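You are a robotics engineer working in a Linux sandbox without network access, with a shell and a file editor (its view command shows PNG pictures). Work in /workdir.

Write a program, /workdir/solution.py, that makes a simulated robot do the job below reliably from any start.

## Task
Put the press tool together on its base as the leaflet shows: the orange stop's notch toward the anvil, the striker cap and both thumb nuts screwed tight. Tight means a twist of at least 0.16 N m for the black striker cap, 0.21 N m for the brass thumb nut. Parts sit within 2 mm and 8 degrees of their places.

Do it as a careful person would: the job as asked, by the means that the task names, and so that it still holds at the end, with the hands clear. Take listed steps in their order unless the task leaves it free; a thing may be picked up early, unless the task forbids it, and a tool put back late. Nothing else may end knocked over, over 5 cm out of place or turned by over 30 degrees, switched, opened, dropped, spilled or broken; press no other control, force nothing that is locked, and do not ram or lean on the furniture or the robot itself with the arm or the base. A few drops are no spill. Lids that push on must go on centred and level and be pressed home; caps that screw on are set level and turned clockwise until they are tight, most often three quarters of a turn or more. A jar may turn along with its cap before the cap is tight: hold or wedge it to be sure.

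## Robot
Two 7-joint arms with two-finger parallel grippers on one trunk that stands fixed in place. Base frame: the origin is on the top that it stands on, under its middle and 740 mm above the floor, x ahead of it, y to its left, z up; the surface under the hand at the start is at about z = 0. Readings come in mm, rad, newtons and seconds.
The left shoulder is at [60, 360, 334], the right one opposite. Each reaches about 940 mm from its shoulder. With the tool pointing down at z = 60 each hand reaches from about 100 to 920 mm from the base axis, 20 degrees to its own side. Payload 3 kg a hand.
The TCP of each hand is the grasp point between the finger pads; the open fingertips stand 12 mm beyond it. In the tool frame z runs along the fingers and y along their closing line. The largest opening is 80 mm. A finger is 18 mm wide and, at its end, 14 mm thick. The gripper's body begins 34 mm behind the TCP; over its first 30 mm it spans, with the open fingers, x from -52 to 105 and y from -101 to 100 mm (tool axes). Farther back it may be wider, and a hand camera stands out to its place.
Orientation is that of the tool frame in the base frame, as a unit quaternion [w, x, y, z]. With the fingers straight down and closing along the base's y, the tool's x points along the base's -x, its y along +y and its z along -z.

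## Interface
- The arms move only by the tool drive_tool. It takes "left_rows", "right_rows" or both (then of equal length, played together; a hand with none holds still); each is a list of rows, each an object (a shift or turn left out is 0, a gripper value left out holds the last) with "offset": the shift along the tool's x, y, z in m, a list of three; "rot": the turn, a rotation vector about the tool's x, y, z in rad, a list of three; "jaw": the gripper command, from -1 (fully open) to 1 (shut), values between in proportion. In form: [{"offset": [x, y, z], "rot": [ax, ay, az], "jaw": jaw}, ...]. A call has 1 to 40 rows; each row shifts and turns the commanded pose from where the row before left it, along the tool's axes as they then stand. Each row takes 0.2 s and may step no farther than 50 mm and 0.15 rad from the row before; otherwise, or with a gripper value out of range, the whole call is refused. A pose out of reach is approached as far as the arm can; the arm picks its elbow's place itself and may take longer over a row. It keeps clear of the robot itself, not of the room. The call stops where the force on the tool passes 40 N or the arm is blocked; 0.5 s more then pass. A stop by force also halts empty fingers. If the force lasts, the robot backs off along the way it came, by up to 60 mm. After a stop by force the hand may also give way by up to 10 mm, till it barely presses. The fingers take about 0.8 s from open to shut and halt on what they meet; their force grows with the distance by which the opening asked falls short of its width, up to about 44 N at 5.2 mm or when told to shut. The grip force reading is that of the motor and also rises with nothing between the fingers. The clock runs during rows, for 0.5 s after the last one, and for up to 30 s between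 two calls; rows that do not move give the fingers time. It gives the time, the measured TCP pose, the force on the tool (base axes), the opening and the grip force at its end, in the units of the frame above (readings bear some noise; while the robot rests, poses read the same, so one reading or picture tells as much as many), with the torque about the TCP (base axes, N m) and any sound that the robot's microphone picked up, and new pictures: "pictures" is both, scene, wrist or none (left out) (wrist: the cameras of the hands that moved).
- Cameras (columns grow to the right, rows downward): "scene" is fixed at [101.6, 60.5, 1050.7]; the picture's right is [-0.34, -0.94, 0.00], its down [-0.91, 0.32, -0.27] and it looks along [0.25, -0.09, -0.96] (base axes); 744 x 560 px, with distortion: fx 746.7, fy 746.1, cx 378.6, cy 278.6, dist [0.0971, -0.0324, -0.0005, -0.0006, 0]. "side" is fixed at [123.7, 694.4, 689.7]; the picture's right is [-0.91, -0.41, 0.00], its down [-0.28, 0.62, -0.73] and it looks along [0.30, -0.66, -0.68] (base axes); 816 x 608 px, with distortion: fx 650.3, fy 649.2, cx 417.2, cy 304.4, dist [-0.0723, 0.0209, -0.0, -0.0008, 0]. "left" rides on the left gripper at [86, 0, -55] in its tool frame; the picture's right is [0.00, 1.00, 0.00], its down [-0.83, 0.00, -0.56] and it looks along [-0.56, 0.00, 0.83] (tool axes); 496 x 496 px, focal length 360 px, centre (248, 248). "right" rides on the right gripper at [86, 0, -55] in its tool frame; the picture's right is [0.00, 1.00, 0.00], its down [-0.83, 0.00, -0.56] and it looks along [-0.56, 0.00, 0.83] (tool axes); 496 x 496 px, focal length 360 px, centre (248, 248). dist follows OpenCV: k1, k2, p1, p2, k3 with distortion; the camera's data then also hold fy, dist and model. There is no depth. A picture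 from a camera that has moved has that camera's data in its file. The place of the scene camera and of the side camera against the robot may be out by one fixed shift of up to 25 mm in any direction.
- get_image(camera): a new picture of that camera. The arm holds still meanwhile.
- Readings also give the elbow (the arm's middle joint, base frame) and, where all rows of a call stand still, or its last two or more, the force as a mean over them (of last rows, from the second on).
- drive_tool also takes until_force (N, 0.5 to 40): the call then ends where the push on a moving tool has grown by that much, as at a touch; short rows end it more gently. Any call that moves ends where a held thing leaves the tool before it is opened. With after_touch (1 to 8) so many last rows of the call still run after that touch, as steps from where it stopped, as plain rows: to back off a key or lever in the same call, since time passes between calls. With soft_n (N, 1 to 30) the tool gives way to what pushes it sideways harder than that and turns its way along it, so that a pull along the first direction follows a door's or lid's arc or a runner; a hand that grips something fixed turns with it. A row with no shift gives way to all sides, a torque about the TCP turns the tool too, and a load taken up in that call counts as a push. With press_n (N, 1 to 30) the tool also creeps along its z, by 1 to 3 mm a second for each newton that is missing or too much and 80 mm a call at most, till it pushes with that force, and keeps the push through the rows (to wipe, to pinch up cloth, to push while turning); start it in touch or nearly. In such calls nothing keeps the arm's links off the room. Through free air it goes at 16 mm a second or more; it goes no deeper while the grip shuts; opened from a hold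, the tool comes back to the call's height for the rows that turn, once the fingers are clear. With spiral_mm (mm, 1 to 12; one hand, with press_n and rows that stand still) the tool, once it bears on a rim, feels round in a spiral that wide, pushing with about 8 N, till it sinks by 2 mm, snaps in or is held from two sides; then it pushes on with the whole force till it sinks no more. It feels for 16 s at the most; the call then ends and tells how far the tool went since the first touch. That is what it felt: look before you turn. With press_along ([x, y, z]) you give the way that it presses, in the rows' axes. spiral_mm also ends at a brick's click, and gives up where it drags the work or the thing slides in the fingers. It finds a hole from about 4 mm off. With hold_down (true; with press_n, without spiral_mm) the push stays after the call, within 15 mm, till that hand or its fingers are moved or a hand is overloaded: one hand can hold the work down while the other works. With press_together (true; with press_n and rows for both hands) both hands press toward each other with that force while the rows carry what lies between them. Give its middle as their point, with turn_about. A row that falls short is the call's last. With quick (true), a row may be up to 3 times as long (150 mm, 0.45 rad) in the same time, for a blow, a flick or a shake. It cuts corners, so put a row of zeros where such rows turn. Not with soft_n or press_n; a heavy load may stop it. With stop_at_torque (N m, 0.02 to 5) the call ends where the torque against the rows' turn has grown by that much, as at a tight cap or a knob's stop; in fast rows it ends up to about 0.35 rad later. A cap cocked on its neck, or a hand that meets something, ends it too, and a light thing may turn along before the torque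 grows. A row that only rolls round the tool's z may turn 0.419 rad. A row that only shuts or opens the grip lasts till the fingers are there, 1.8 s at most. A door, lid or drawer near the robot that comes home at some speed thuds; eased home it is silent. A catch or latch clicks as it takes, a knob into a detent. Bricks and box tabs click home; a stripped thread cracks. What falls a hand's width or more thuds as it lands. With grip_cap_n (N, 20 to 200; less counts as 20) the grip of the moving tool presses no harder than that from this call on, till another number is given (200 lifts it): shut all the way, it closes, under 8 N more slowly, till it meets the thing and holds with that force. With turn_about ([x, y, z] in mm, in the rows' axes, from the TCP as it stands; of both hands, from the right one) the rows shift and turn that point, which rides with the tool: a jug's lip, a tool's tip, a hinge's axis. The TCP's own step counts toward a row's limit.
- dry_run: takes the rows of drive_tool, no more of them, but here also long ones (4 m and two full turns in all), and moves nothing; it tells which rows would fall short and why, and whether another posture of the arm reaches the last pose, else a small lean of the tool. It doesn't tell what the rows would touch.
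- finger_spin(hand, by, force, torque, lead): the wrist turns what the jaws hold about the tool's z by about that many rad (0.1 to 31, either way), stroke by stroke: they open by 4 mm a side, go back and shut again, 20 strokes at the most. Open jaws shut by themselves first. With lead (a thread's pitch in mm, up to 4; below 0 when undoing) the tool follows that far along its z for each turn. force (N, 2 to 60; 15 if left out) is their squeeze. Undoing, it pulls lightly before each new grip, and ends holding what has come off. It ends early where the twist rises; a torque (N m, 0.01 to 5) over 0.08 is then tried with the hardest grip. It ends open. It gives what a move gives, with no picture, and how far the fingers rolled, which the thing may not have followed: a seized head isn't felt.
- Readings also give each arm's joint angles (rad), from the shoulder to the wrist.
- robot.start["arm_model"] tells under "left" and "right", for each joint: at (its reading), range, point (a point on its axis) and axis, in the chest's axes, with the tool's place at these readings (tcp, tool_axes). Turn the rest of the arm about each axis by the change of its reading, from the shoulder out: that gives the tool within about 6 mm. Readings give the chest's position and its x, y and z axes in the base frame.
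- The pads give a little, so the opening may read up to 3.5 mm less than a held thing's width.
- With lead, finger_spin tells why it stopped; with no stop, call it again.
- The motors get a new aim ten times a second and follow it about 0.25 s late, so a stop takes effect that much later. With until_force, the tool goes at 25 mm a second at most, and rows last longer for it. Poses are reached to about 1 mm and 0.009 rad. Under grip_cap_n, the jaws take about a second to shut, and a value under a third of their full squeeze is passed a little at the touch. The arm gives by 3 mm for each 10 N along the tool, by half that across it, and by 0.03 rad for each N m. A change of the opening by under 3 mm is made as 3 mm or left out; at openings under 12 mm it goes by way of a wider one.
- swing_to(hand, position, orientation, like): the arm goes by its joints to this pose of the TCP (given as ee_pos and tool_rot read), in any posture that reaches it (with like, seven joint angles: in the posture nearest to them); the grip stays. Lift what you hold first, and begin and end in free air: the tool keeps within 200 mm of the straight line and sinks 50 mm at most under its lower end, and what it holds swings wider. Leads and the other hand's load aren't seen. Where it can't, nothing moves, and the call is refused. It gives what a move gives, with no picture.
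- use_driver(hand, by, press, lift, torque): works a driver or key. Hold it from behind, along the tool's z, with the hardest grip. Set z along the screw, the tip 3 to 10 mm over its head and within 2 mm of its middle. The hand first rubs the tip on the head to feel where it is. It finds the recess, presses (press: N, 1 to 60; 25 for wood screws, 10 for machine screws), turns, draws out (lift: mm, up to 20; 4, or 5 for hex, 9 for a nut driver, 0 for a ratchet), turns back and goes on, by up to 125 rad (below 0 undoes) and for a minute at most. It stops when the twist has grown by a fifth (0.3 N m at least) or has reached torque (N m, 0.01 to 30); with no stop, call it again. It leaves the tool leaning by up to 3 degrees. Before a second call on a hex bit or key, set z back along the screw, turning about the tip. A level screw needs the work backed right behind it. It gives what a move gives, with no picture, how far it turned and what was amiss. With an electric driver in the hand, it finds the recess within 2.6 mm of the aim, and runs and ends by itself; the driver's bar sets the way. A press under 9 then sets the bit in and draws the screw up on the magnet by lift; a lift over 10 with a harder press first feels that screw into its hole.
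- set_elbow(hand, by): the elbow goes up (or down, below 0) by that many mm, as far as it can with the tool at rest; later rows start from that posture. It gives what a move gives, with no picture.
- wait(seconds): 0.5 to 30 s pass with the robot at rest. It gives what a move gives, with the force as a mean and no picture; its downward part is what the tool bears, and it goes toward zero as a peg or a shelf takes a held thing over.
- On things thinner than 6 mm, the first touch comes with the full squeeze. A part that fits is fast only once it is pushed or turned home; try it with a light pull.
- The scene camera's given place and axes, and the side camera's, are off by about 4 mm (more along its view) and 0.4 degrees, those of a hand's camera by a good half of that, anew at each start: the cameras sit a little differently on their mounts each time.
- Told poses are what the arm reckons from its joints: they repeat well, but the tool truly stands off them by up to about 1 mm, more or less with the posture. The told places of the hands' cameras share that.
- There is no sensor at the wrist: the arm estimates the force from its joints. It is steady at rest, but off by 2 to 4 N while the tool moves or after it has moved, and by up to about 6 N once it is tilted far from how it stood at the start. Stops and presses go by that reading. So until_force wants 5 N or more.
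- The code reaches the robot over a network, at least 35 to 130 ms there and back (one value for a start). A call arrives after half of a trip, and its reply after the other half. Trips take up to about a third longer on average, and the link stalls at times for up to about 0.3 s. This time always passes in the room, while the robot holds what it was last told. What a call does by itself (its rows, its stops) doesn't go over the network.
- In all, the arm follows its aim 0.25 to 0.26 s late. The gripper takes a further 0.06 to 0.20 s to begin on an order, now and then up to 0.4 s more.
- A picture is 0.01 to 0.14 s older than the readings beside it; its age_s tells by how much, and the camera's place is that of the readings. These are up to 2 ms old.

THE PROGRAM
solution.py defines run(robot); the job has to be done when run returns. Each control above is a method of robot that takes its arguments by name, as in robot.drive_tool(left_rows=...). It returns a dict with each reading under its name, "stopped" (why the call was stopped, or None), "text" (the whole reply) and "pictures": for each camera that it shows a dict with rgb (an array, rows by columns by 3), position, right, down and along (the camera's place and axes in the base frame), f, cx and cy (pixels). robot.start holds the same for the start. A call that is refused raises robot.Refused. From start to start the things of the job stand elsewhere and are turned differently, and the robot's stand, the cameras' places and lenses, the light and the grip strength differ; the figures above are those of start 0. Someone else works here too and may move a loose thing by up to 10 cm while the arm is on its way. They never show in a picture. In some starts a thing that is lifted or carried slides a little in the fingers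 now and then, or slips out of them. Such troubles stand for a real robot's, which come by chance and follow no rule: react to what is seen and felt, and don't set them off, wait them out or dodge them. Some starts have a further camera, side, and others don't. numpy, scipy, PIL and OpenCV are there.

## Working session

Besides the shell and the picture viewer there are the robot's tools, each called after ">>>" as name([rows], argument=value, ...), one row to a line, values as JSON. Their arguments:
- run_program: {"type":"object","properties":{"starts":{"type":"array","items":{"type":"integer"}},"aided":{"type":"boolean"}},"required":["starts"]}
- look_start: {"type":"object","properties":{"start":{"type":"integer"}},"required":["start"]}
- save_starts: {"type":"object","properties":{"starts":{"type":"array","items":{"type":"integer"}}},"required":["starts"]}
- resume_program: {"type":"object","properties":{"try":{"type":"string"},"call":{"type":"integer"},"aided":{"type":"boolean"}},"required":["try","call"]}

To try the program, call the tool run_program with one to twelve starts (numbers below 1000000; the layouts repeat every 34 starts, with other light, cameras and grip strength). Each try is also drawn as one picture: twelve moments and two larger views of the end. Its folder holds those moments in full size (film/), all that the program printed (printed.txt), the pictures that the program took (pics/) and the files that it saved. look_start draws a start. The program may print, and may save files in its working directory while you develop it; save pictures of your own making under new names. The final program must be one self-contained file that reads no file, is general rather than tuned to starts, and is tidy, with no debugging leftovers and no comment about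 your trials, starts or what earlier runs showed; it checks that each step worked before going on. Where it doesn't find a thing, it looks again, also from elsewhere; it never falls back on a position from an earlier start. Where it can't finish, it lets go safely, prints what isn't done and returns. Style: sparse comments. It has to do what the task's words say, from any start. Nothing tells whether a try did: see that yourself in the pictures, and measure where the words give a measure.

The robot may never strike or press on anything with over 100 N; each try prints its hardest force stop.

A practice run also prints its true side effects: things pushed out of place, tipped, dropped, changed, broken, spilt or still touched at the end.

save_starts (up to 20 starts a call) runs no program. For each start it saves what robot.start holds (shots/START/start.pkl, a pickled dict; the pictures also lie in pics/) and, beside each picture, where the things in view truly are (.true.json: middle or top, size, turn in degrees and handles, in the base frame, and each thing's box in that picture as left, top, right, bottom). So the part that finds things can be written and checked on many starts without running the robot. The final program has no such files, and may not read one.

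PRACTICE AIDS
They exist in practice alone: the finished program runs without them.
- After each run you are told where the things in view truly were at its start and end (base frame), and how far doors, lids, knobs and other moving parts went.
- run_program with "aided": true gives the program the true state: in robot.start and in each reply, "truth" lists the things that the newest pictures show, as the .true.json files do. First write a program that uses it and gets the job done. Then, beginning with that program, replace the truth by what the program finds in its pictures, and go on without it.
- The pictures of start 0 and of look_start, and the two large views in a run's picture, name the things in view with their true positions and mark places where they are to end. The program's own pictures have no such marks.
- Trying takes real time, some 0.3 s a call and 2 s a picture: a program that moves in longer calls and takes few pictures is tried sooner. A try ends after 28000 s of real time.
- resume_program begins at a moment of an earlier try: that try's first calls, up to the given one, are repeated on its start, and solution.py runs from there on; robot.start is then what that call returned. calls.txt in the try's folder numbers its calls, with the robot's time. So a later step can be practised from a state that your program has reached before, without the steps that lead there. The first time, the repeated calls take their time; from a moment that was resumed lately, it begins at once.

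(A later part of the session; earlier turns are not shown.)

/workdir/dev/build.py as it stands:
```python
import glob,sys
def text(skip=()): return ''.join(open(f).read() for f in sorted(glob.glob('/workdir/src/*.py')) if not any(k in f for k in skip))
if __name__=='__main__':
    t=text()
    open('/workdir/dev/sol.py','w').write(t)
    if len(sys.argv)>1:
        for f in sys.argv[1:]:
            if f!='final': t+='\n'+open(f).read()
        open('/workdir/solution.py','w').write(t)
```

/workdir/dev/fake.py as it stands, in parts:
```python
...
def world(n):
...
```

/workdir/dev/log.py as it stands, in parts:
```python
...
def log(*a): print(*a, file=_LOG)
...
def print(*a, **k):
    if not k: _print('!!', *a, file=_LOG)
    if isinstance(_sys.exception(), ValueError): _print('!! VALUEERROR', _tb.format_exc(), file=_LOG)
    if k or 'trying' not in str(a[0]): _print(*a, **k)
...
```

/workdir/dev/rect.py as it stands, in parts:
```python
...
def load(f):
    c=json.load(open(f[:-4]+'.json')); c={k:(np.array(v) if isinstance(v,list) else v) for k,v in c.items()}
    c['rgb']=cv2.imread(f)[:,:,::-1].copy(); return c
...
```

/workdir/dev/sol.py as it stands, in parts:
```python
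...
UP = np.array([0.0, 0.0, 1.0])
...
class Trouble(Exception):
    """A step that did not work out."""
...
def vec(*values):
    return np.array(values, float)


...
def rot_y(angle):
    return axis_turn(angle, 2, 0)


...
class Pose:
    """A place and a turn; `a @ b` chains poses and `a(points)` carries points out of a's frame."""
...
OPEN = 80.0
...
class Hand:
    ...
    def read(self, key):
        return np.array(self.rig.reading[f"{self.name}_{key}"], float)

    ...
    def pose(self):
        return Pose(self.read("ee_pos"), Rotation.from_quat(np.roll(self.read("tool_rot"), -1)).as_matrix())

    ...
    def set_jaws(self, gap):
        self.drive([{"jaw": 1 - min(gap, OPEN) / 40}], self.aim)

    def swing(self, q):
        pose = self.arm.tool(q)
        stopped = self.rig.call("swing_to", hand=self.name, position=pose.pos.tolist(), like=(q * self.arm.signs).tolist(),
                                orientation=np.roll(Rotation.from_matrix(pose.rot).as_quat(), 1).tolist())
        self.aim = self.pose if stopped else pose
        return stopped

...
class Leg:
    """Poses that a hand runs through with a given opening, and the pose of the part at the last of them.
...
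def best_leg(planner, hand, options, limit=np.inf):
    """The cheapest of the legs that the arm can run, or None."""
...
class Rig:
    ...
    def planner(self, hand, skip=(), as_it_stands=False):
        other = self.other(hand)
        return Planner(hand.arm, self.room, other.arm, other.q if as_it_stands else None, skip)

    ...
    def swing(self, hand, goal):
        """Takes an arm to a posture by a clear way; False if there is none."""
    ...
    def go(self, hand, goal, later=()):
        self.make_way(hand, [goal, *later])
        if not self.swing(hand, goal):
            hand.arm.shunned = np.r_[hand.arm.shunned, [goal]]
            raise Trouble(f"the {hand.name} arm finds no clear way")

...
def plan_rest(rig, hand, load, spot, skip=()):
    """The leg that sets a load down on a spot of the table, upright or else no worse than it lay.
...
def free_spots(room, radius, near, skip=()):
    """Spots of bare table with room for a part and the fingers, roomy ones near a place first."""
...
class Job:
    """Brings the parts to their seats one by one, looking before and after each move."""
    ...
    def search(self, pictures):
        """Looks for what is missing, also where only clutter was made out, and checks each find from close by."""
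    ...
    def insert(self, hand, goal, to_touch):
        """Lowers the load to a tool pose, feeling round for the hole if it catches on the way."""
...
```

```bash
cd /workdir; for n in 22 30; do grep -v "^  #" /tmp/dry/b$n/log.txt | tail -12 | cut -c1-200; done; python3 - <<'E'
import sys; sys.path.insert(0,'/workdir/dev')
from fake import *
for n in (22,30): print(sorted(t.kind for t in world(n)), [(t.pose.pos,t.pose.tilt) for t in world(n) if t.kind=='plate'])
E
```

```text
< direct_pick -> [leg(right 3.2 gap 48) grip(26 0.0 askew 0.0 lie 0) leg(right 0.9 gap 34)] 3.4s
> pick <spring [ 207. -220.    0.]> leg(right 3.2 gap 48) grip(26 0.0 askew 0.0 lie 0) leg(right 0.9 gap 34)
> deliver right seat:spring
< insert -> True 0.0s
< direct_pick -> [leg(left 0.5 gap 49.6) grip(27.6 5.5 askew 0.0 lie 0) leg(left 1.8 gap 35.6)] 1.7s
> pick <plate [417.  363.7   7.5]> leg(left 0.5 gap 49.6) grip(27.6 5.5 askew 0.0 lie 0) leg(left 1.8 gap 35.6)
!! the plate is not in the fingers; trying again
> recover seat:plate
!! Giving up: search
> finish
!! Not done: plate, punch, cap, nut, nut
cpu 313.774805021
> tighten seat:cap
< twist_borne -> 0.55 0.0s
< direct_pick -> [leg(right 0.7 gap 54) grip(32 1.5 askew 0.0 lie 0) leg(right 1.2 gap 40)] 0.7s
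> pick <nut [ 511. -431.    0.]> leg(right 0.7 gap 54) grip(32 1.5 askew 0.0 lie 0) leg(right 1.2 gap 40)
> deliver right seat:nut
< insert -> True 0.0s
> tighten seat:nut
< twist_borne -> 0.55 0.0s
!! Giving up: search
> finish
!! Not done: nut
cpu 407.495412671
['anvil', 'base', 'block', 'cap', 'collar', 'collar', 'dowel', 'dowel', 'leaflet', 'nut', 'nut', 'plate', 'punch', 'spring', 'spring', 'stop', 'stripper'] [(array([417.03, 363.74,   7.54]), np.float64(0.3316125578789225))]
['anvil', 'base', 'block', 'cap', 'collar', 'collar', 'dowel', 'dowel', 'leaflet', 'nut', 'plate', 'punch', 'spring', 'spring', 'stop', 'stripper'] [(array([363.01,  -4.29,   9.07]), np.float64(0.12217304763960349))]
```

```bash
cd /workdir; cat > dev/drop.py <<'E'
_deliver = Job.deliver
_DROPPED = collections.Counter()
def _deliver2(job, hand, seat):
    rig = job.rig; load = hand.load
    rng = np.random.default_rng(int(abs(hand.pose.pos[0]) * 10))
    if not _DROPPED[seat] and load.kind not in ('plate', 'stripper') and load.kind == seat.kind and not load.grip.lie:
        _DROPPED[seat] += 1
        leg = next(filter(None, (plan_rest(rig, hand, load, s) for s in itertools.islice(free_spots(job.room, 60, vec(380, 0, 0)), 4))), None)
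        if leg:
            rig.go(hand, leg.q)
            low = leg.poses[-1]; tilt = 0 if load.kind == 'dowel' else 1.25 if load.kind in ('nut', 'cap', 'stop', 'anvil') else 0.9
            for sign, dz in itertools.product((1, -1), (45, 60, 80)):
                goal = Pose(low.pos + dz * UP, low.rot @ rot_y(sign * tilt - np.arcsin(low.rot[2, 0])))
                ok = best_leg(rig.planner(hand), hand, [Leg(0, [goal], OPEN)])
                if ok and rig.swing(hand, ok.q): break
            hand.set_jaws(OPEN); hand.set_jaws(0); log('DROP', load.kind, hand.pose.pos)
            raise Trouble('dropped on purpose')
    return _deliver(job, hand, seat)
Job.deliver = _deliver2
E
python3 dev/build.py dev/log.py dev/drop.py
```

```text
(no output)
```

>>> run_program(starts=[68,71,77,92], aided=true)

```text
start 68: the program ran to its end; ended at 329 s after 218 calls; force stops 0; side effects: none; picture: runs/024_start68/film.png
truly, at the start (base frame, mm): press tool base middle [385.0, 39.0, 61.0], turned 9.0 degrees; brass anvil middle [235.0, 134.0, 11.0], turned 51.0 degrees; steel dowel middle [276.0, -151.0, 23.0], turned -82.0 degrees; steel dowel middle [282.0, -191.0, 23.0], turned -82.0 degrees; orange back stop middle [384.0, 173.0, 6.0], turned -72.0 degrees; black stop collar middle [382.0, -77.0, 13.0], turned 141.0 degrees; blue die spring middle [473.0, -67.0, 16.0], turned 160.0 degrees; black stop collar middle [103.0, -113.0, 13.0], turned 34.0 degrees; blue die spring middle [231.0, 39.0, 16.0], turned -14.0 degrees; silver stripper plate middle [226.0, 273.0, 18.0], turned -89.0 degrees; red top plate middle [346.0, 291.0, 24.0], turned -12.0 degrees; steel punch middle [409.0, -376.0, 34.0], turned -122.0 degrees; black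 striker cap middle [431.0, -151.0, 16.0], turned 139.0 degrees; brass thumb nut middle [302.0, -326.0, 8.0], turned 110.0 degrees; brass thumb nut middle [606.0, -285.0, 8.0], turned -69.0 degrees; press tool leaflet middle [609.0, 7.0, 133.0], turned -92.0 degrees
truly, at the end (base frame, mm): press tool base middle [385.0, 39.0, 61.0], turned 9.0 degrees; brass anvil middle [385.0, 40.0, 25.0], turned 58.0 degrees; steel dowel middle [214.0, -73.0, 4.0], turned -116.0 degrees; steel dowel middle [282.0, -190.0, 23.0], turned -81.0 degrees; orange back stop middle [384.0, 173.0, 6.0], turned -72.0 degrees; black stop collar middle [382.0, -77.0, 13.0], turned 141.0 degrees; blue die spring middle [473.0, -67.0, 16.0], turned 160.0 degrees; black stop collar middle [103.0, -113.0, 13.0], turned 34.0 degrees; blue die spring middle [231.0, 39.0, 16.0], turned -14.0 degrees; silver stripper plate middle [226.0, 273.0, 18.0], turned -89.0 degrees; red top plate middle [346.0, 291.0, 24.0], turned -12.0 degrees; steel punch middle [409.0, -376.0, 34.0], turned -122.0 degrees; black striker cap middle [431.0, -151.0, 16.0], turned 139.0 degrees; brass thumb nut middle [302.0, -326.0, 8.0], turned 110.0 degrees; brass thumb nut middle [606.0, -285.0, 8.0], turned -69.0 degrees
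Giving up: the dowel could not be put in its place
Not done: dowel, dowel, stop, collar, collar, stripper, spring, spring, plate, punch, cap, nut, nut

start 71: the program ran to its end; ended at 1659 s after 960 calls; force stops 0; side effects: none; picture: runs/024_start71/film.png
truly, at the start (base frame, mm): press tool base middle [306.0, 30.0, 61.0], turned -89.0 degrees; brass anvil middle [76.0, -118.0, 11.0], turned 47.0 degrees; steel dowel middle [466.0, -138.0, 23.0], turned -86.0 degrees; steel dowel middle [469.0, -178.0, 23.0], turned -86.0 degrees; orange back stop middle [108.0, 178.0, 6.0], turned -173.0 degrees; black stop collar middle [157.0, -261.0, 13.0], turned -48.0 degrees; blue die spring middle [343.0, 185.0, 16.0], turned 134.0 degrees; black stop collar middle [368.0, -115.0, 13.0], turned 102.0 degrees; blue die spring middle [150.0, -28.0, 16.0], turned 58.0 degrees; silver stripper plate middle [379.0, 365.0, 18.0], turned -97.0 degrees; red top plate middle [506.0, 415.0, 20.0], turned 96.0 degrees; steel punch middle [342.0, -223.0, 34.0], turned -20.0 degrees; black striker cap middle [217.0, -120.0, 16.0], turned -135.0 degrees; brass thumb nut middle [277.0, -203.0, 8.0], turned 173.0 degrees; brass thumb nut middle [404.0, 113.0, 8.0], turned 47.0 degrees; press tool leaflet middle [610.0, 58.0, 133.0], turned -90.0 degrees
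truly, at the end (base frame, mm): press tool base middle [306.0, 30.0, 61.0], turned -89.0 degrees; brass anvil middle [306.0, 31.0, 25.0], turned 78.0 degrees; steel dowel middle [466.0, -138.0, 23.0], turned -86.0 degrees; steel dowel middle [469.0, -178.0, 23.0], turned -86.0 degrees; orange back stop middle [108.0, 178.0, 6.0], turned -173.0 degrees; black stop collar middle [235.0, -224.0, 13.0], turned -46.0 degrees; blue die spring middle [343.0, 185.0, 16.0], turned 134.0 degrees; black stop collar middle [368.0, -115.0, 13.0], turned 102.0 degrees; blue die spring middle [150.0, -28.0, 16.0], turned 58.0 degrees; silver stripper plate middle [379.0, 365.0, 18.0], turned -97.0 degrees; red top plate middle [506.0, 415.0, 20.0], turned 96.0 degrees; steel punch middle [342.0, -223.0, 34.0], turned -20.0 degrees; black striker cap middle [217.0, -120.0, 16.0], turned -135.0 degrees; brass thumb nut middle [277.0, -203.0, 8.0], turned 173.0 degrees; brass thumb nut middle [404.0, 113.0, 8.0], turned 47.0 degrees
Giving up: the dowel could not be put in its place
Not done: dowel, dowel, stop, collar, collar, stripper, spring, spring, plate, punch, cap, nut, nut

start 77: the program ran to its end; ended at 2057 s after 1267 calls; force stops 0; side effects: none; picture: runs/024_start77/film.png
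truly, at the start (base frame, mm): press tool base middle [358.0, 26.0, 61.0], turned -99.0 degrees; brass anvil middle [216.0, 45.0, 11.0], turned -140.0 degrees; steel dowel middle [279.0, -196.0, 23.0], turned -88.0 degrees; steel dowel middle [280.0, -236.0, 23.0], turned -88.0 degrees; orange back stop middle [131.0, 94.0, 6.0], turned 178.0 degrees; black stop collar middle [459.0, -141.0, 13.0], turned 129.0 degrees; blue die spring middle [348.0, -253.0, 16.0], turned -67.0 degrees; black stop collar middle [207.0, -19.0, 13.0], turned -7.0 degrees; blue die spring middle [286.0, -369.0, 16.0], turned -53.0 degrees; silver stripper plate middle [283.0, 255.0, 18.0], turned -97.0 degrees; red top plate middle [438.0, 223.0, 24.0], turned -68.0 degrees; steel punch middle [113.0, -179.0, 34.0], turned 120.0 degrees; black striker cap middle [467.0, -31.0, 16.0], turned 173.0 degrees; brass thumb nut middle [214.0, -321.0, 8.0], turned -89.0 degrees; brass thumb nut middle [433.0, -246.0, 8.0], turned 101.0 degrees; press tool leaflet middle [619.0, -17.0, 133.0], turned -90.0 degrees
truly, at the end (base frame, mm): press tool base middle [356.0, 25.0, 61.0], turned -100.0 degrees; brass anvil middle [356.0, 25.0, 25.0], turned 139.0 degrees; steel dowel middle [395.0, 42.0, 31.0], turned -40.0 degrees; steel dowel middle [387.0, -5.0, 31.0], turned -41.0 degrees; orange back stop middle [389.0, 19.0, 30.0], turned -99.0 degrees; black stop collar middle [366.0, 84.0, 37.0], turned 165.0 degrees; blue die spring middle [365.0, 84.0, 74.0], turned 148.0 degrees; black stop collar middle [345.0, -34.0, 37.0], turned -107.0 degrees; blue die spring middle [345.0, -35.0, 74.0], turned 58.0 degrees; silver stripper plate middle [355.0, 25.0, 54.0], turned -100.0 degrees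; red top plate middle [356.0, 25.0, 100.0], turned -100.0 degrees; steel punch middle [355.0, 25.0, 85.0], turned 134.0 degrees; black striker cap middle [356.0, 25.0, 120.0], turned -84.0 degrees; brass thumb nut middle [366.0, 84.0, 112.0], turned 147.0 degrees; brass thumb nut middle [346.0, -34.0, 112.0], turned 116.0 degrees
The press tool is together.

start 92: the program ran to its end; ended at 409 s after 251 calls; force stops 0; side effects: none; picture: runs/024_start92/film.png
truly, at the start (base frame, mm): press tool base middle [192.0, 18.0, 61.0], turned -55.0 degrees; brass anvil middle [327.0, 125.0, 11.0], turned 72.0 degrees; steel dowel middle [392.0, -299.0, 23.0], turned -112.0 degrees; steel dowel middle [377.0, -336.0, 23.0], turned -112.0 degrees; orange back stop middle [256.0, 288.0, 6.0], turned 127.0 degrees; black stop collar middle [326.0, -51.0, 13.0], turned -97.0 degrees; blue die spring middle [444.0, 83.0, 16.0], turned -121.0 degrees; black stop collar middle [318.0, 0.0, 13.0], turned 72.0 degrees; blue die spring middle [280.0, -299.0, 16.0], turned -145.0 degrees; silver stripper plate middle [393.0, 256.0, 18.0], turned -91.0 degrees; red top plate middle [495.0, 312.0, 20.0], turned 82.0 degrees; steel punch middle [463.0, -221.0, 34.0], turned -67.0 degrees; black striker cap middle [500.0, -340.0, 16.0], turned -154.0 degrees; brass thumb nut middle [463.0, -507.0, 8.0], turned 127.0 degrees; brass thumb nut middle [412.0, -13.0, 8.0], turned -145.0 degrees; press tool leaflet middle [612.0, -76.0, 133.0], turned -94.0 degrees
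truly, at the end (base frame, mm): press tool base middle [192.0, 18.0, 61.0], turned -55.0 degrees; brass anvil middle [192.0, 17.0, 25.0], turned -141.0 degrees; steel dowel middle [270.0, -176.0, 4.0], turned -16.0 degrees; steel dowel middle [377.0, -336.0, 23.0], turned -112.0 degrees; orange back stop middle [256.0, 288.0, 6.0], turned 127.0 degrees; black stop collar middle [326.0, -51.0, 13.0], turned -97.0 degrees; blue die spring middle [444.0, 83.0, 16.0], turned -121.0 degrees; black stop collar middle [318.0, 0.0, 13.0], turned 72.0 degrees; blue die spring middle [280.0, -299.0, 16.0], turned -145.0 degrees; silver stripper plate middle [393.0, 256.0, 18.0], turned -91.0 degrees; red top plate middle [495.0, 312.0, 20.0], turned 82.0 degrees; steel punch middle [463.0, -221.0, 34.0], turned -67.0 degrees; black striker cap middle [500.0, -340.0, 16.0], turned -154.0 degrees; brass thumb nut middle [463.0, -507.0, 8.0], turned 127.0 degrees; brass thumb nut middle [412.0, -13.0, 8.0], turned -145.0 degrees
Giving up: the dowel could not be put in its place
Not done: dowel, dowel, stop, collar, collar, stripper, spring, spring, plate, punch, cap, nut, nut
```

```bash
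cd /workdir; cat > dev/ev.py <<'E'
import sys,re
L=open(f'/workdir/runs/{sys.argv[1]}/log.txt').read().split('\n'); last='0'; out=[]
lo,hi=(int(sys.argv[2]),int(sys.argv[3])) if len(sys.argv)>3 else (0,1e9); pat=sys.argv[4] if len(sys.argv)>4 else 'DROP|!!|inspect|pick|put_down|NO ROUTE|REFUSED|left the tool|relocate'
for l in L:
    m=re.match(r'  #(\d+) ',l)
    if m: last=m[1]
    if lo<=int(last)<=hi and re.search(pat,l): out.append(f'{last} '+re.sub(r' +',' ',l)[:190])
print('\n'.join(out))
E
python3 dev/ev.py 024_start68 30 218 | head -50
```

```text
30 < inspect <stripper [226.3 272.2 18. ] tilt 0 s0.52 sh0.52 n478 t0.88 c0.26 err [ 0.3 -0.8 0. ] true tilt 0> [<stripper [226.3 272.2 18. ] tilt 0 s0.88 sh0.88 n398 t0.85 c0.13 err [ 0.3 -0.8
30 < direct_pick -> [leg(right 0.4 gap 52) grip(30 0.0 askew 0.0 lie 0) leg(right 1.7 gap 38)] 1.0s
30 > pick <anvil [232.9 134.4 11. ] tilt 0 s0.70 sh0.70 n204 t0.93 c0.03 err [-2.1 0.4 0. ] true tilt 0> leg(right 0.4 gap 52) grip(30 0.0 askew 0.0 lie 0) leg(right 1.7 gap 38)
41 < inspect <anvil [299.6 192.2 11. ] tilt 0 s0.83 sh0.83 n94 t0.94 c0.06 err [-0.4 -0.8 0. ] true tilt 0> [<anvil [299.6 192.2 11. ] tilt 0 s0.86 sh0.86 n276 t0.95 c0.00 err [-0.4 -0.8 0. ] t
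41 < direct_pick -> [leg(right 0.5 gap 52) grip(30 0.0 askew 0.0 lie 0) leg(right 1.7 gap 38)] 1.1s
41 > pick <anvil [299.6 192.2 11. ] tilt 0 s0.83 sh0.83 n94 t0.94 c0.06 err [-0.4 -0.8 0. ] true tilt 0> leg(right 0.5 gap 52) grip(30 0.0 askew 0.0 lie 0) leg(right 1.7 gap 38)
53 DROP anvil [200.1 -65. 84.2]
53 !! dropped on purpose; trying again
67 < inspect <anvil [200.4 -64.2 11. ] tilt 0 s0.86 sh0.86 n92 t0.94 c0.00 err [0.4 0.8 0. ] true tilt 0> [<anvil [200.4 -64.2 11. ] tilt 0 s0.55 sh0.55 n276 t0.94 c0.00 err [0.4 0.8 0. ] true 
67 < direct_pick -> [leg(left 0.5 gap 52) grip(30 0.0 askew 0.0 lie 0) leg(left 1.7 gap 38)] 0.9s
67 > pick <anvil [200.4 -64.2 11. ] tilt 0 s0.86 sh0.86 n92 t0.94 c0.00 err [0.4 0.8 0. ] true tilt 0> leg(left 0.5 gap 52) grip(30 0.0 askew 0.0 lie 0) leg(left 1.7 gap 38)
86 < direct_pick -> [leg(left 1.2 gap 30) grip(8 0.0 askew 0.0 lie 0) leg(left 1.3 gap 16)] 1.2s
86 > pick <dowel [ 275.6 -152.2 23. ] tilt 0 s0.60 sh0.64 n129 t0.74 c0.39 err [-0.4 -1.2 0. ] true tilt 0> leg(left 1.2 gap 30) grip(8 0.0 askew 0.0 lie 0) leg(left 1.3 gap 16)
102 DROP dowel [200.1 -64.8 75.5]
102 !! dropped on purpose; trying again
107 < direct_pick -> [leg(left 1.3 gap 30) grip(8 0.0 askew 0.0 lie 0) leg(left 1.4 gap 16)] 1.8s
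107 > pick <dowel [ 281.2 -191.6 23. ] tilt 0 s0.78 sh0.78 n126 t0.81 c0.40 err [-0.8 -1.6 0. ] true tilt 0> leg(left 1.3 gap 30) grip(8 0.0 askew 0.0 lie 0) leg(left 1.4 gap 16)
112 < direct_pick -> [leg(left 1.2 gap 30) grip(8 0.0 askew 0.0 lie 0) leg(left 1.4 gap 16)] 1.4s
112 > pick <dowel [ 281.2 -192.1 23. ] tilt 0 s0.00 sh0.00 n0 t0.37 c0.38 err [-0.8 -2.1 0. ] true tilt 0> leg(left 1.2 gap 30) grip(8 0.0 askew 0.0 lie 0) leg(left 1.4 gap 16)
117 < direct_pick -> [leg(left 1.2 gap 30) grip(8 0.0 askew 0.0 lie 0) leg(left 1.4 gap 16)] 1.7s
117 > pick <dowel [ 281.2 -192.1 23. ] tilt 0 s0.00 sh0.00 n0 t0.57 c0.31 err [-0.8 -2.1 0. ] true tilt 0> leg(left 1.2 gap 30) grip(8 0.0 askew 0.0 lie 0) leg(left 1.4 gap 16)
122 < direct_pick -> [leg(left 1.2 gap 30) grip(8 0.0 askew 0.0 lie 0) leg(left 1.4 gap 16)] 1.3s
122 > pick <dowel [ 281.2 -192.1 23. ] tilt 0 s0.00 sh0.00 n0 t0.59 c0.31 err [-0.8 -2.1 0. ] true tilt 0> leg(left 1.2 gap 30) grip(8 0.0 askew 0.0 lie 0) leg(left 1.4 gap 16)
127 < direct_pick -> [leg(left 1.2 gap 30) grip(8 0.0 askew 0.0 lie 0) leg(left 1.4 gap 16)] 1.6s
127 > pick <dowel [ 281.2 -192.1 23. ] tilt 0 s0.00 sh0.00 n0 t0.62 c0.31 err [-0.8 -2.1 0. ] true tilt 0> leg(left 1.2 gap 30) grip(8 0.0 askew 0.0 lie 0) leg(left 1.4 gap 16)
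132 < direct_pick -> [leg(left 1.2 gap 30) grip(8 0.0 askew 0.0 lie 0) leg(left 1.4 gap 16)] 1.8s
132 > pick <dowel [ 281.2 -192.1 23. ] tilt 0 s0.00 sh0.00 n0 t0.55 c0.31 err [-0.8 -2.1 0. ] true tilt 0> leg(left 1.2 gap 30) grip(8 0.0 askew 0.0 lie 0) leg(left 1.4 gap 16)
137 < direct_pick -> [leg(left 1.2 gap 30) grip(8 0.0 askew 0.0 lie 0) leg(left 1.4 gap 16)] 1.6s
137 > pick <dowel [ 281.2 -192.1 23. ] tilt 0 s0.00 sh0.00 n0 t0.61 c0.31 err [-0.8 -2.1 0. ] true tilt 0> leg(left 1.2 gap 30) grip(8 0.0 askew 0.0 lie 0) leg(left 1.4 gap 16)
142 < direct_pick -> [leg(left 1.2 gap 30) grip(8 0.0 askew 0.0 lie 0) leg(left 1.4 gap 16)] 1.2s
142 > pick <dowel [ 281.2 -192.1 23. ] tilt 0 s0.00 sh0.00 n0 t0.56 c0.31 err [-0.8 -2.1 0. ] true tilt 0> leg(left 1.2 gap 30) grip(8 0.0 askew 0.0 lie 0) leg(left 1.4 gap 16)
147 < direct_pick -> [leg(left 1.2 gap 30) grip(8 0.0 askew 0.0 lie 0) leg(left 1.4 gap 16)] 1.2s
147 > pick <dowel [ 281.2 -192.1 23. ] tilt 0 s0.00 sh0.00 n0 t0.52 c0.31 err [-0.8 -2.1 0. ] true tilt 0> leg(left 1.2 gap 30) grip(8 0.0 askew 0.0 lie 0) leg(left 1.4 gap 16)
152 < direct_pick -> [leg(left 1.2 gap 30) grip(8 0.0 askew 0.0 lie 0) leg(left 1.4 gap 16)] 1.2s
152 > pick <dowel [ 281.2 -192.1 23. ] tilt 0 s0.00 sh0.00 n0 t0.56 c0.31 err [-0.8 -2.1 0. ] true tilt 0> leg(left 1.2 gap 30) grip(8 0.0 askew 0.0 lie 0) leg(left 1.4 gap 16)
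157 < direct_pick -> [leg(left 1.2 gap 30) grip(8 0.0 askew 0.0 lie 0) leg(left 1.4 gap 16)] 1.3s
157 > pick <dowel [ 281.2 -192.1 23. ] tilt 0 s0.00 sh0.00 n0 t0.56 c0.31 err [-0.8 -2.1 0. ] true tilt 0> leg(left 1.2 gap 30) grip(8 0.0 askew 0.0 lie 0) leg(left 1.4 gap 16)
162 < direct_pick -> [leg(left 1.2 gap 30) grip(8 0.0 askew 0.0 lie 0) leg(left 1.4 gap 16)] 2.0s
162 > pick <dowel [ 281.2 -192.1 23. ] tilt 0 s0.00 sh0.00 n0 t0.53 c0.30 err [-0.8 -2.1 0. ] true tilt 0> leg(left 1.2 gap 30) grip(8 0.0 askew 0.0 lie 0) leg(left 1.4 gap 16)
167 < direct_pick -> [leg(left 1.2 gap 30) grip(8 0.0 askew 0.0 lie 0) leg(left 1.4 gap 16)] 1.4s
167 > pick <dowel [ 281.2 -192.1 23. ] tilt 0 s0.00 sh0.00 n0 t0.59 c0.31 err [-0.8 -2.1 0. ] true tilt 0> leg(left 1.2 gap 30) grip(8 0.0 askew 0.0 lie 0) leg(left 1.4 gap 16)
172 < direct_pick -> [leg(left 1.2 gap 30) grip(8 0.0 askew 0.0 lie 0) leg(left 1.4 gap 16)] 1.3s
172 > pick <dowel [ 281.2 -192.1 23. ] tilt 0 s0.00 sh0.00 n0 t0.60 c0.31 err [-0.8 -2.1 0. ] true tilt 0> leg(left 1.2 gap 30) grip(8 0.0 askew 0.0 lie 0) leg(left 1.4 gap 16)
177 < direct_pick -> [leg(left 1.2 gap 30) grip(8 0.0 askew 0.0 lie 0) leg(left 1.4 gap 16)] 1.3s
177 > pick <dowel [ 281.2 -192.1 23. ] tilt 0 s0.00 sh0.00 n0 t0.51 c0.31 err [-0.8 -2.1 0. ] true tilt 0> leg(left 1.2 gap 30) grip(8 0.0 askew 0.0 lie 0) leg(left 1.4 gap 16)
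182 < direct_pick -> [leg(left 1.2 gap 30) grip(8 0.0 askew 0.0 lie 0) leg(left 1.4 gap 16)] 1.3s
182 > pick <dowel [ 281.2 -192.1 23. ] tilt 0 s0.00 sh0.00 n0 t0.58 c0.31 err [-0.8 -2.1 0. ] true tilt 0> leg(left 1.2 gap 30) grip(8 0.0 askew 0.0 lie 0) leg(left 1.4 gap 16)
187 < direct_pick -> [leg(left 1.2 gap 30) grip(8 0.0 askew 0.0 lie 0) leg(left 1.4 gap 16)] 1.2s
187 > pick <dowel [ 281.2 -192.1 23. ] tilt 0 s0.00 sh0.00 n0 t0.57 c0.31 err [-0.8 -2.1 0. ] true tilt 0> leg(left 1.2 gap 30) grip(8 0.0 askew 0.0 lie 0) leg(left 1.4 gap 16)
192 < direct_pick -> [leg(left 1.2 gap 30) grip(8 0.0 askew 0.0 lie 0) leg(left 1.4 gap 16)] 1.4s
```

```bash
cd /workdir; python3 dev/ev.py 024_start71 30 260 | head -30; echo; python3 dev/ev.py 024_start92 30 260 | tail -22 | head -14
```

```text
33 < inspect <stripper [379.2 365.9 18. ] tilt 0 s0.71 sh0.71 n475 t0.90 c0.13 err [0.2 0.9 0. ] true tilt 0> [<stripper [379.2 365.9 18. ] tilt 0 s0.73 sh0.73 n392 t0.85 c0.13 err [0.2 0.9 0. 
41 < NO ROUTE [-0.42, 0.31, -0.95, 2.45, 0.15, 0.29, 0.64] [0.2, -0.78, -1.97, 2.13, -0.67, 0.7, -0.88] [[133.0, -165.0, 157.0], [-42.0, -213.0, 158.0]] arm [38.3 25.5] hand [40. 29.8] 5.2s
46  #46 REFUSED swing_to it found no way there; nothing moved [ 69.1 -149.3 157.7] [-0.54, 1.64, 1.72, 2.96, -1.2, 1.86, -2.24]
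47  #47 REFUSED swing_to it found no way there; nothing moved [ 72.6 -148.8 183.5] [-0.54, 1.56, 1.85, 2.95, -1.07, 1.81, -2.27]
48  #48 REFUSED swing_to it found no way there; nothing moved [ 71.9 -148.9 196.6] [-0.55, 1.51, 1.91, 2.94, -1.0, 1.79, -2.29]
50  #50 REFUSED swing_to it found no way there; nothing moved [ 71.9 -148.9 196.6] [-0.55, 1.51, 1.91, 2.94, -1.0, 1.79, -2.29]
51  #51 REFUSED swing_to it found no way there; nothing moved [ 69.1 -149.3 157.7] [-0.54, 1.64, 1.72, 2.96, -1.2, 1.86, -2.24]
52  #52 REFUSED swing_to it found no way there; nothing moved [ 72.8 -148.4 180.2] [-0.54, 1.56, 1.83, 2.95, -1.08, 1.82, -2.26]
53  #53 REFUSED swing_to it found no way there; nothing moved [ 72.7 -148.1 191.7] [-0.54, 1.53, 1.89, 2.94, -1.03, 1.8, -2.28]
55  #55 REFUSED swing_to it found no way there; nothing moved [ 72.7 -148.1 191.7] [-0.54, 1.53, 1.89, 2.94, -1.03, 1.8, -2.28]
56  #56 REFUSED swing_to it found no way there; nothing moved [ 69.1 -149.3 157.7] [-0.54, 1.64, 1.72, 2.96, -1.2, 1.86, -2.24]
57  #57 REFUSED swing_to it found no way there; nothing moved [ 72.7 -148.5 177.5] [-0.54, 1.57, 1.82, 2.95, -1.1, 1.82, -2.26]
58  #58 REFUSED swing_to it found no way there; nothing moved [ 73. -148.2 187.6] [-0.54, 1.53, 1.87, 2.94, -1.05, 1.8, -2.28]
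59  #59 REFUSED swing_to it found no way there; nothing moved [ 72.7 -148. 192.7] [-0.55, 1.52, 1.89, 2.94, -1.02, 1.79, -2.28]
59 < inspect <dowel [ 74.7 -280.8 3.9] tilt 90 s0.77 sh0.77 n70 t0.85 c0.30 err [-394.3 -102.8 -19.1] true tilt 0> [<dowel [ 74.7 -280.8 3.9] tilt 90 s0.75 sh0.75 n95 t1.00 c0.43 err [-394.3 -1
60  #60 REFUSED swing_to it found no way there; nothing moved [ 169.7 -165.5 167.5] [-0.58, 1.23, 1.89, 2.97, -1.26, 1.93, -2.33]
61  #61 REFUSED swing_to it found no way there; nothing moved [ 119.8 -156.1 175.9] [-0.56, 1.36, 1.9, 2.95, -1.13, 1.86, -2.31]
62  #62 REFUSED swing_to it found no way there; nothing moved [ 95.5 -151.7 185.2] [-0.56, 1.43, 1.91, 2.94, -1.06, 1.82, -2.3]
63  #63 REFUSED swing_to it found no way there; nothing moved [ 83.7 -149.8 191. ] [-0.55, 1.47, 1.91, 2.94, -1.03, 1.8, -2.29]
82 < inspect <dowel [ 70.4 443.2 3.9] tilt 90 s0.82 sh0.82 n64 t0.92 c0.34 err [-395.6 581.2 -19.1] true tilt 0> [] kept 0.3s
82 < direct_pick -> [leg(left 2.2 gap 52) grip(30 0.0 askew 0.0 lie 0) leg(left 1.8 gap 38)] 1.6s
82 > pick <anvil [ 74.8 -118.8 11. ] tilt 0 s0.70 sh0.70 n264 t0.89 c0.01 err [-1.2 -0.8 0. ] true tilt 0> leg(left 2.2 gap 52) grip(30 0.0 askew 0.0 lie 0) leg(left 1.8 gap 38)
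98 DROP anvil [ 325.1 -334.5 83.6]
98 !! dropped on purpose; trying again
116 < inspect <anvil [ 340.5 -323.1 11. ] tilt 180 s0.78 sh0.78 n92 t0.95 c0.00 err [-0.5 -0.1 0. ] true tilt 0> [<anvil [ 340.5 -323.1 11. ] tilt 180 s0.96 sh0.96 n180 t0.96 c0.00 err [-0.5 -0.
116 < direct_pick -> None 3.9s
116 < direct_pick -> None 2.1s
116 < direct_pick -> [leg(left 3.1 gap 52) grip(30 1.7 askew 0.0 lie 1) leg(left 3.2 gap 38)] 0.4s
116 > pick <anvil [ 340.5 -323.1 11. ] tilt 180 s0.78 sh0.78 n92 t0.95 c0.00 err [-0.5 -0.1 0. ] true tilt 0> leg(right 0.7 gap 52) grip(30 1.7 askew 0.0 lie 2) leg(right 1.4 gap 44)
133 < inspect <anvil [ 340.3 -323.1 11. ] tilt 180 s0.82 sh0.82 n92 t0.95 c0.01 err [-0.7 -0.1 0. ] true tilt 0> [<anvil [ 340.3 -323.1 11. ] tilt 180 s0.88 sh0.88 n180 t0.96 c0.00 err [-0.7 -0.

200 < direct_pick -> [leg(left 1.3 gap 30) grip(8 0.0 askew 0.0 lie 0) leg(left 2.3 gap 16)] 0.9s
200 > pick <dowel [ 377.1 -334.6 23. ] tilt 0 s0.00 sh0.00 n0 t0.71 c0.33 err [0.1 1.4 0. ] true tilt 0> leg(left 1.3 gap 30) grip(8 0.0 askew 0.0 lie 0) leg(left 2.3 gap 16)
205 < direct_pick -> [leg(left 1.3 gap 30) grip(8 0.0 askew 0.0 lie 0) leg(left 2.3 gap 16)] 1.3s
205 > pick <dowel [ 377.1 -334.6 23. ] tilt 0 s0.00 sh0.00 n0 t0.59 c0.32 err [0.1 1.4 0. ] true tilt 0> leg(left 1.3 gap 30) grip(8 0.0 askew 0.0 lie 0) leg(left 2.3 gap 16)
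210 < direct_pick -> [leg(left 1.3 gap 30) grip(8 0.0 askew 0.0 lie 0) leg(left 2.3 gap 16)] 0.9s
210 > pick <dowel [ 377.1 -334.6 23. ] tilt 0 s0.00 sh0.00 n0 t0.58 c0.33 err [0.1 1.4 0. ] true tilt 0> leg(left 1.3 gap 30) grip(8 0.0 askew 0.0 lie 0) leg(left 2.3 gap 16)
215 < direct_pick -> [leg(left 1.3 gap 30) grip(8 0.0 askew 0.0 lie 0) leg(left 2.3 gap 16)] 1.1s
215 > pick <dowel [ 377.1 -334.6 23. ] tilt 0 s0.00 sh0.00 n0 t0.66 c0.33 err [0.1 1.4 0. ] true tilt 0> leg(left 1.3 gap 30) grip(8 0.0 askew 0.0 lie 0) leg(left 2.3 gap 16)
220 < direct_pick -> [leg(left 1.3 gap 30) grip(8 0.0 askew 0.0 lie 0) leg(left 2.3 gap 16)] 0.8s
220 > pick <dowel [ 377.1 -334.6 23. ] tilt 0 s0.00 sh0.00 n0 t0.66 c0.33 err [0.1 1.4 0. ] true tilt 0> leg(left 1.3 gap 30) grip(8 0.0 askew 0.0 lie 0) leg(left 2.3 gap 16)
225 < direct_pick -> [leg(left 1.3 gap 30) grip(8 0.0 askew 0.0 lie 0) leg(left 2.3 gap 16)] 0.8s
225 > pick <dowel [ 377.1 -334.6 23. ] tilt 0 s0.00 sh0.00 n0 t0.65 c0.33 err [0.1 1.4 0. ] true tilt 0> leg(left 1.3 gap 30) grip(8 0.0 askew 0.0 lie 0) leg(left 2.3 gap 16)
230 < direct_pick -> [leg(left 1.3 gap 30) grip(8 0.0 askew 0.0 lie 0) leg(left 2.3 gap 16)] 0.9s
230 > pick <dowel [ 377.1 -334.6 23. ] tilt 0 s0.00 sh0.00 n0 t0.62 c0.33 err [0.1 1.4 0. ] true tilt 0> leg(left 1.3 gap 30) grip(8 0.0 askew 0.0 lie 0) leg(left 2.3 gap 16)
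```

```bash
cd /workdir; grep -v "^  #" runs/024_start71/log.txt | head -24 | cut -c1-150; python3 dev/ev.py 024_start71 98 330 'DROP|!!|inspect|> pick|put_down|NO ROUTE|left the tool|relocate|measure' | sed 's/ s0.*true tilt/ TT/' | cut -c1-150 | head -30
```

```text
< inventory  missing {'dowel': 2} -540.0 745.0 15.0s
     <leaflet [518.4  58.4   0. ] tilt 62 s0.88 sh0.88 n216 t0.95 c0.32 >
     <leaflet [745.7 686.3   0. ] tilt 62 s0.36 sh0.59 n68 t0.99 c0.50 >
     <base [305.8  30.1  60.8] tilt 0 s0.78 sh0.78 n1398 t0.96 c0.05 err [-0.2  0.1 -0.2] true tilt 0>
     <plate [508.3 416.2  19.4] tilt 7 s0.72 sh0.80 n326 t1.00 c0.11 err [ 2.3  1.2 -0.6] true tilt 7>
     <stripper [378.7 365.8  18. ] tilt 0 s0.71 sh0.71 n475 t0.90 c0.13 err [-0.3  0.8  0. ] true tilt 0>
     <block [ 470.9 -182.2   10. ] tilt 0 s0.69 sh0.69 n424 t0.97 c0.01 >
     <rack [433.3 355.6   7. ] tilt 0 s0.82 sh0.82 n373 t0.68 c0.10 err [0.3 0.6 0. ] true tilt 0>
     <stop [107.3 178.9   6. ] tilt 0 s0.84 sh0.84 n372 t0.89 c0.02 err [-0.7  0.9  0. ] true tilt 0>
     <nut [403.6 113.6   8. ] tilt 0 s0.77 sh0.77 n207 t0.83 c0.02 err [-0.4  0.6  0. ] true tilt 0>
     <anvil [  74.8 -118.8   11. ] tilt 0 s0.70 sh0.70 n264 t0.89 c0.01 err [-1.2 -0.8  0. ] true tilt 0>
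     <nut [ 276.8 -203.1    8. ] tilt 0 s0.62 sh0.62 n216 t0.92 c0.00 err [-0.2 -0.1  0. ] true tilt 0>
     <collar [ 368.7 -114.6   13. ] tilt 0 s0.72 sh0.72 n230 t0.80 c0.00 err [0.7 0.4 0. ] true tilt 0>
     <collar [ 156.8 -261.9   13. ] tilt 0 s0.68 sh0.68 n189 t0.87 c0.00 err [-0.2 -0.9  0. ] true tilt 0>
     <cap [ 217.3 -120.3   16. ] tilt 0 s0.62 sh0.62 n316 t0.91 c0.00 err [ 0.3 -0.3  0. ] true tilt 0>
     <spring [342.7 185.3  16. ] tilt 0 s0.89 sh0.89 n232 t0.90 c0.00 err [-0.3  0.3  0. ] true tilt 0>
     <spring [148.4 -27.5  16. ] tilt 0 s0.78 sh0.78 n176 t0.97 c0.00 err [-1.6  0.5  0. ] true tilt 0>
     <punch [ 342.  -223.4   33.5] tilt 0 s0.63 sh0.63 n345 t0.94 c0.00 err [-0.  -0.4 -0.5] true tilt 0>
< clutter [([322.0, 547.0], [50.0, 74.0])]
< inspect <plate [505.1 415.1  19.6] tilt 7 s0.72 sh0.80 n326 t1.00 c0.11 err [-0.9  0.1 -0.4] true tilt 7> [<plate [505.1 415.1  19.6] tilt 7 s0.74 s
< inspect <stripper [379.2 365.9  18. ] tilt 0 s0.71 sh0.71 n475 t0.90 c0.13 err [0.2 0.9 0. ] true tilt 0> [<stripper [379.2 365.9  18. ] tilt 0 s0.7
> search []
< inventory {'dowel': 2} missing {'dowel': 2} -540.0 745.0 0.8s
< NO ROUTE [-0.42, 0.31, -0.95, 2.45, 0.15, 0.29, 0.64] [0.2, -0.78, -1.97, 2.13, -0.67, 0.7, -0.88] [[133.0, -165.0, 157.0], [-42.0, -213.0, 158.0]] 
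98 DROP anvil [ 325.1 -334.5 83.6]
98 !! dropped on purpose; trying again
116 < inspect <anvil [ 340.5 -323.1 11. ] tilt 180 TT 0> [<anvil [ 340.5 -323.1 11. ] tilt 180 s0.96 sh0.96 n180 t0.96 c0.00 err [-0.5 -0.
116 > pick <anvil [ 340.5 -323.1 11. ] tilt 180 TT 0> leg(right 0.7 gap 52) grip(30 1.7 askew 0.0 lie 2) leg(right 1.4 gap 44)
133 < inspect <anvil [ 340.3 -323.1 11. ] tilt 180 TT 0> [<anvil [ 340.3 -323.1 11. ] tilt 180 s0.88 sh0.88 n180 t0.96 c0.00 err [-0.7 -0.
142 < inspect <spring [149.7 -27.9 15.4] tilt 0 TT 0> [<spring [149.7 -27.9 15.4] tilt 0 s0.80 sh0.80 n258 t0.98 c0.00 err [-0.3 0.1 -0.6]
142 > pick <anvil [ 340.3 -323.1 11. ] tilt 180 TT 0> leg(right 0.5 gap 52) grip(30 1.7 askew 0.0 lie 2) leg(right 1.8 gap 44)
158 < inspect <anvil [ 340.9 -323.5 11. ] tilt 0 TT 0> [<anvil [ 340.9 -323.5 11. ] tilt 0 s0.78 sh0.78 n276 t0.96 c0.00 err [-0.1 -0.5 0.
167 < inspect <spring [150.3 -28. 15.4] tilt 0 TT 0> [<spring [150.3 -28. 15.4] tilt 0 s0.78 sh0.78 n258 t0.98 c0.00 err [ 0.3 0. -0.6] tru
167 > pick <anvil [ 340.9 -323.5 11. ] tilt 0 TT 0> leg(left 0.8 gap 52) grip(30 0.0 askew 0.0 lie 0) leg(left 1.8 gap 38)
190 < measure -> -0.40 0.3s
190 > pick <collar [ 156.8 -261.9 13. ] tilt 0 TT 0> leg(right 4.2 gap 48) grip(26 1.4 askew 0.0 lie 0) leg(right 0.7 gap 40)
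198 !! the right hand did not get through: fell short; trying again
200 > pick <collar [ 157.4 -260.9 13. ] tilt 0 TT 0> leg(right 4.2 gap 48) grip(26 1.7 askew 0.0 lie 0) leg(right 1.1 gap 40)
217 < inspect <collar [ 235.1 -223.3 13. ] tilt 0 TT 0> [<collar [ 235.1 -223.3 13. ] tilt 0 s0.80 sh0.80 n258 t0.94 c0.00 err [0.1 0.7 0. ]
228 < inspect <dowel [ 74.5 -280.1 3.9] tilt 90 TT 0> [<dowel [ 74.5 -280.1 3.9] tilt 90 s0.74 sh0.74 n147 t0.99 c0.38 err [-394.5 -
230 < inspect <dowel [ 65. -439.8 3.9] tilt 90 TT 0> [] kept 0.2s
230 !! no hand can take the dowel; trying again
239 < NO ROUTE [-0.38, 0.32, -0.98, 2.45, 0.19, 0.29, 0.61] [0.19, -0.78, -1.97, 2.14, -0.67, 0.69, -0.88] [[133.0, -164.0, 158.0], [-41.0, -211.0, 15
257 < inspect <dowel [ 74.9 -281.7 3.9] tilt 90 TT 0> [<dowel [ 74.9 -281.7 3.9] tilt 90 s0.85 sh0.85 n92 t1.00 c0.42 err [-394.1 -1
265 < NO ROUTE [-0.6, 0.41, -0.77, 2.21, -0.01, 0.54, 1.31] [0.18, -0.73, -2.02, 2.12, -0.57, 0.69, -1.0] [[148.0, -207.0, 158.0], [-74.0, -208.0, 158
267 < NO ROUTE [-0.0, -0.35, 0.0, 1.75, 0.0, 1.5, -0.0] [-0.07, 1.51, 1.75, 2.95, -1.16, 1.75, -2.33] [[528.0, -360.0, 626.0], [-27.0, -161.0, 158.0]]
267 < NO ROUTE [-0.0, -0.35, -0.0, 1.75, -0.0, 1.5, -0.0] [0.39, -0.96, -2.04, 1.71, -0.62, 1.06, -1.51] [[529.0, 359.0, 626.0], [-91.0, -272.0, 158.0
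267 < NO ROUTE [-0.0, -0.35, 0.0, 1.75, 0.0, 1.5, -0.0] [-0.07, 1.51, 1.75, 2.95, -1.16, 1.75, -2.33] [[528.0, -360.0, 626.0], [-27.0, -161.0, 158.0]]
267 < inspect <dowel [ 46.2 -270.1 3.9] tilt 90 TT 0> [<dowel [ 46.2 -270.1 3.9] tilt 90 s0.67 sh0.67 n53 t1.00 c0.45 err [-422.8 -92
267 !! no hand can take the dowel; trying again
277 < NO ROUTE [-0.4, 0.31, -0.96, 2.45, 0.14, 0.3, 0.65] [0.19, -0.78, -1.97, 2.14, -0.67, 0.69, -0.88] [[135.0, -164.0, 157.0], [-41.0, -211.0, 158.
301 < inspect <dowel [ 75.5 -280.9 3.9] tilt 90 TT 0> [<dowel [ 75.5 -280.9 3.9] tilt 90 s0.71 sh0.71 n95 t0.99 c0.42 err [-393.5 -1
308 < NO ROUTE [-0.59, 0.42, -0.78, 2.21, -0.0, 0.55, 1.3] [0.18, -0.73, -2.01, 2.13, -0.57, 0.69, -1.0] [[149.0, -206.0, 157.0], [-74.0, -207.0, 158.
310 < NO ROUTE [-0.0, -0.35, 0.0, 1.74, 0.0, 1.51, 0.0] [-0.06, 1.51, 1.75, 2.95, -1.17, 1.75, -2.33] [[529.0, -360.0, 626.0], [-27.0, -160.0, 158.0]]
```

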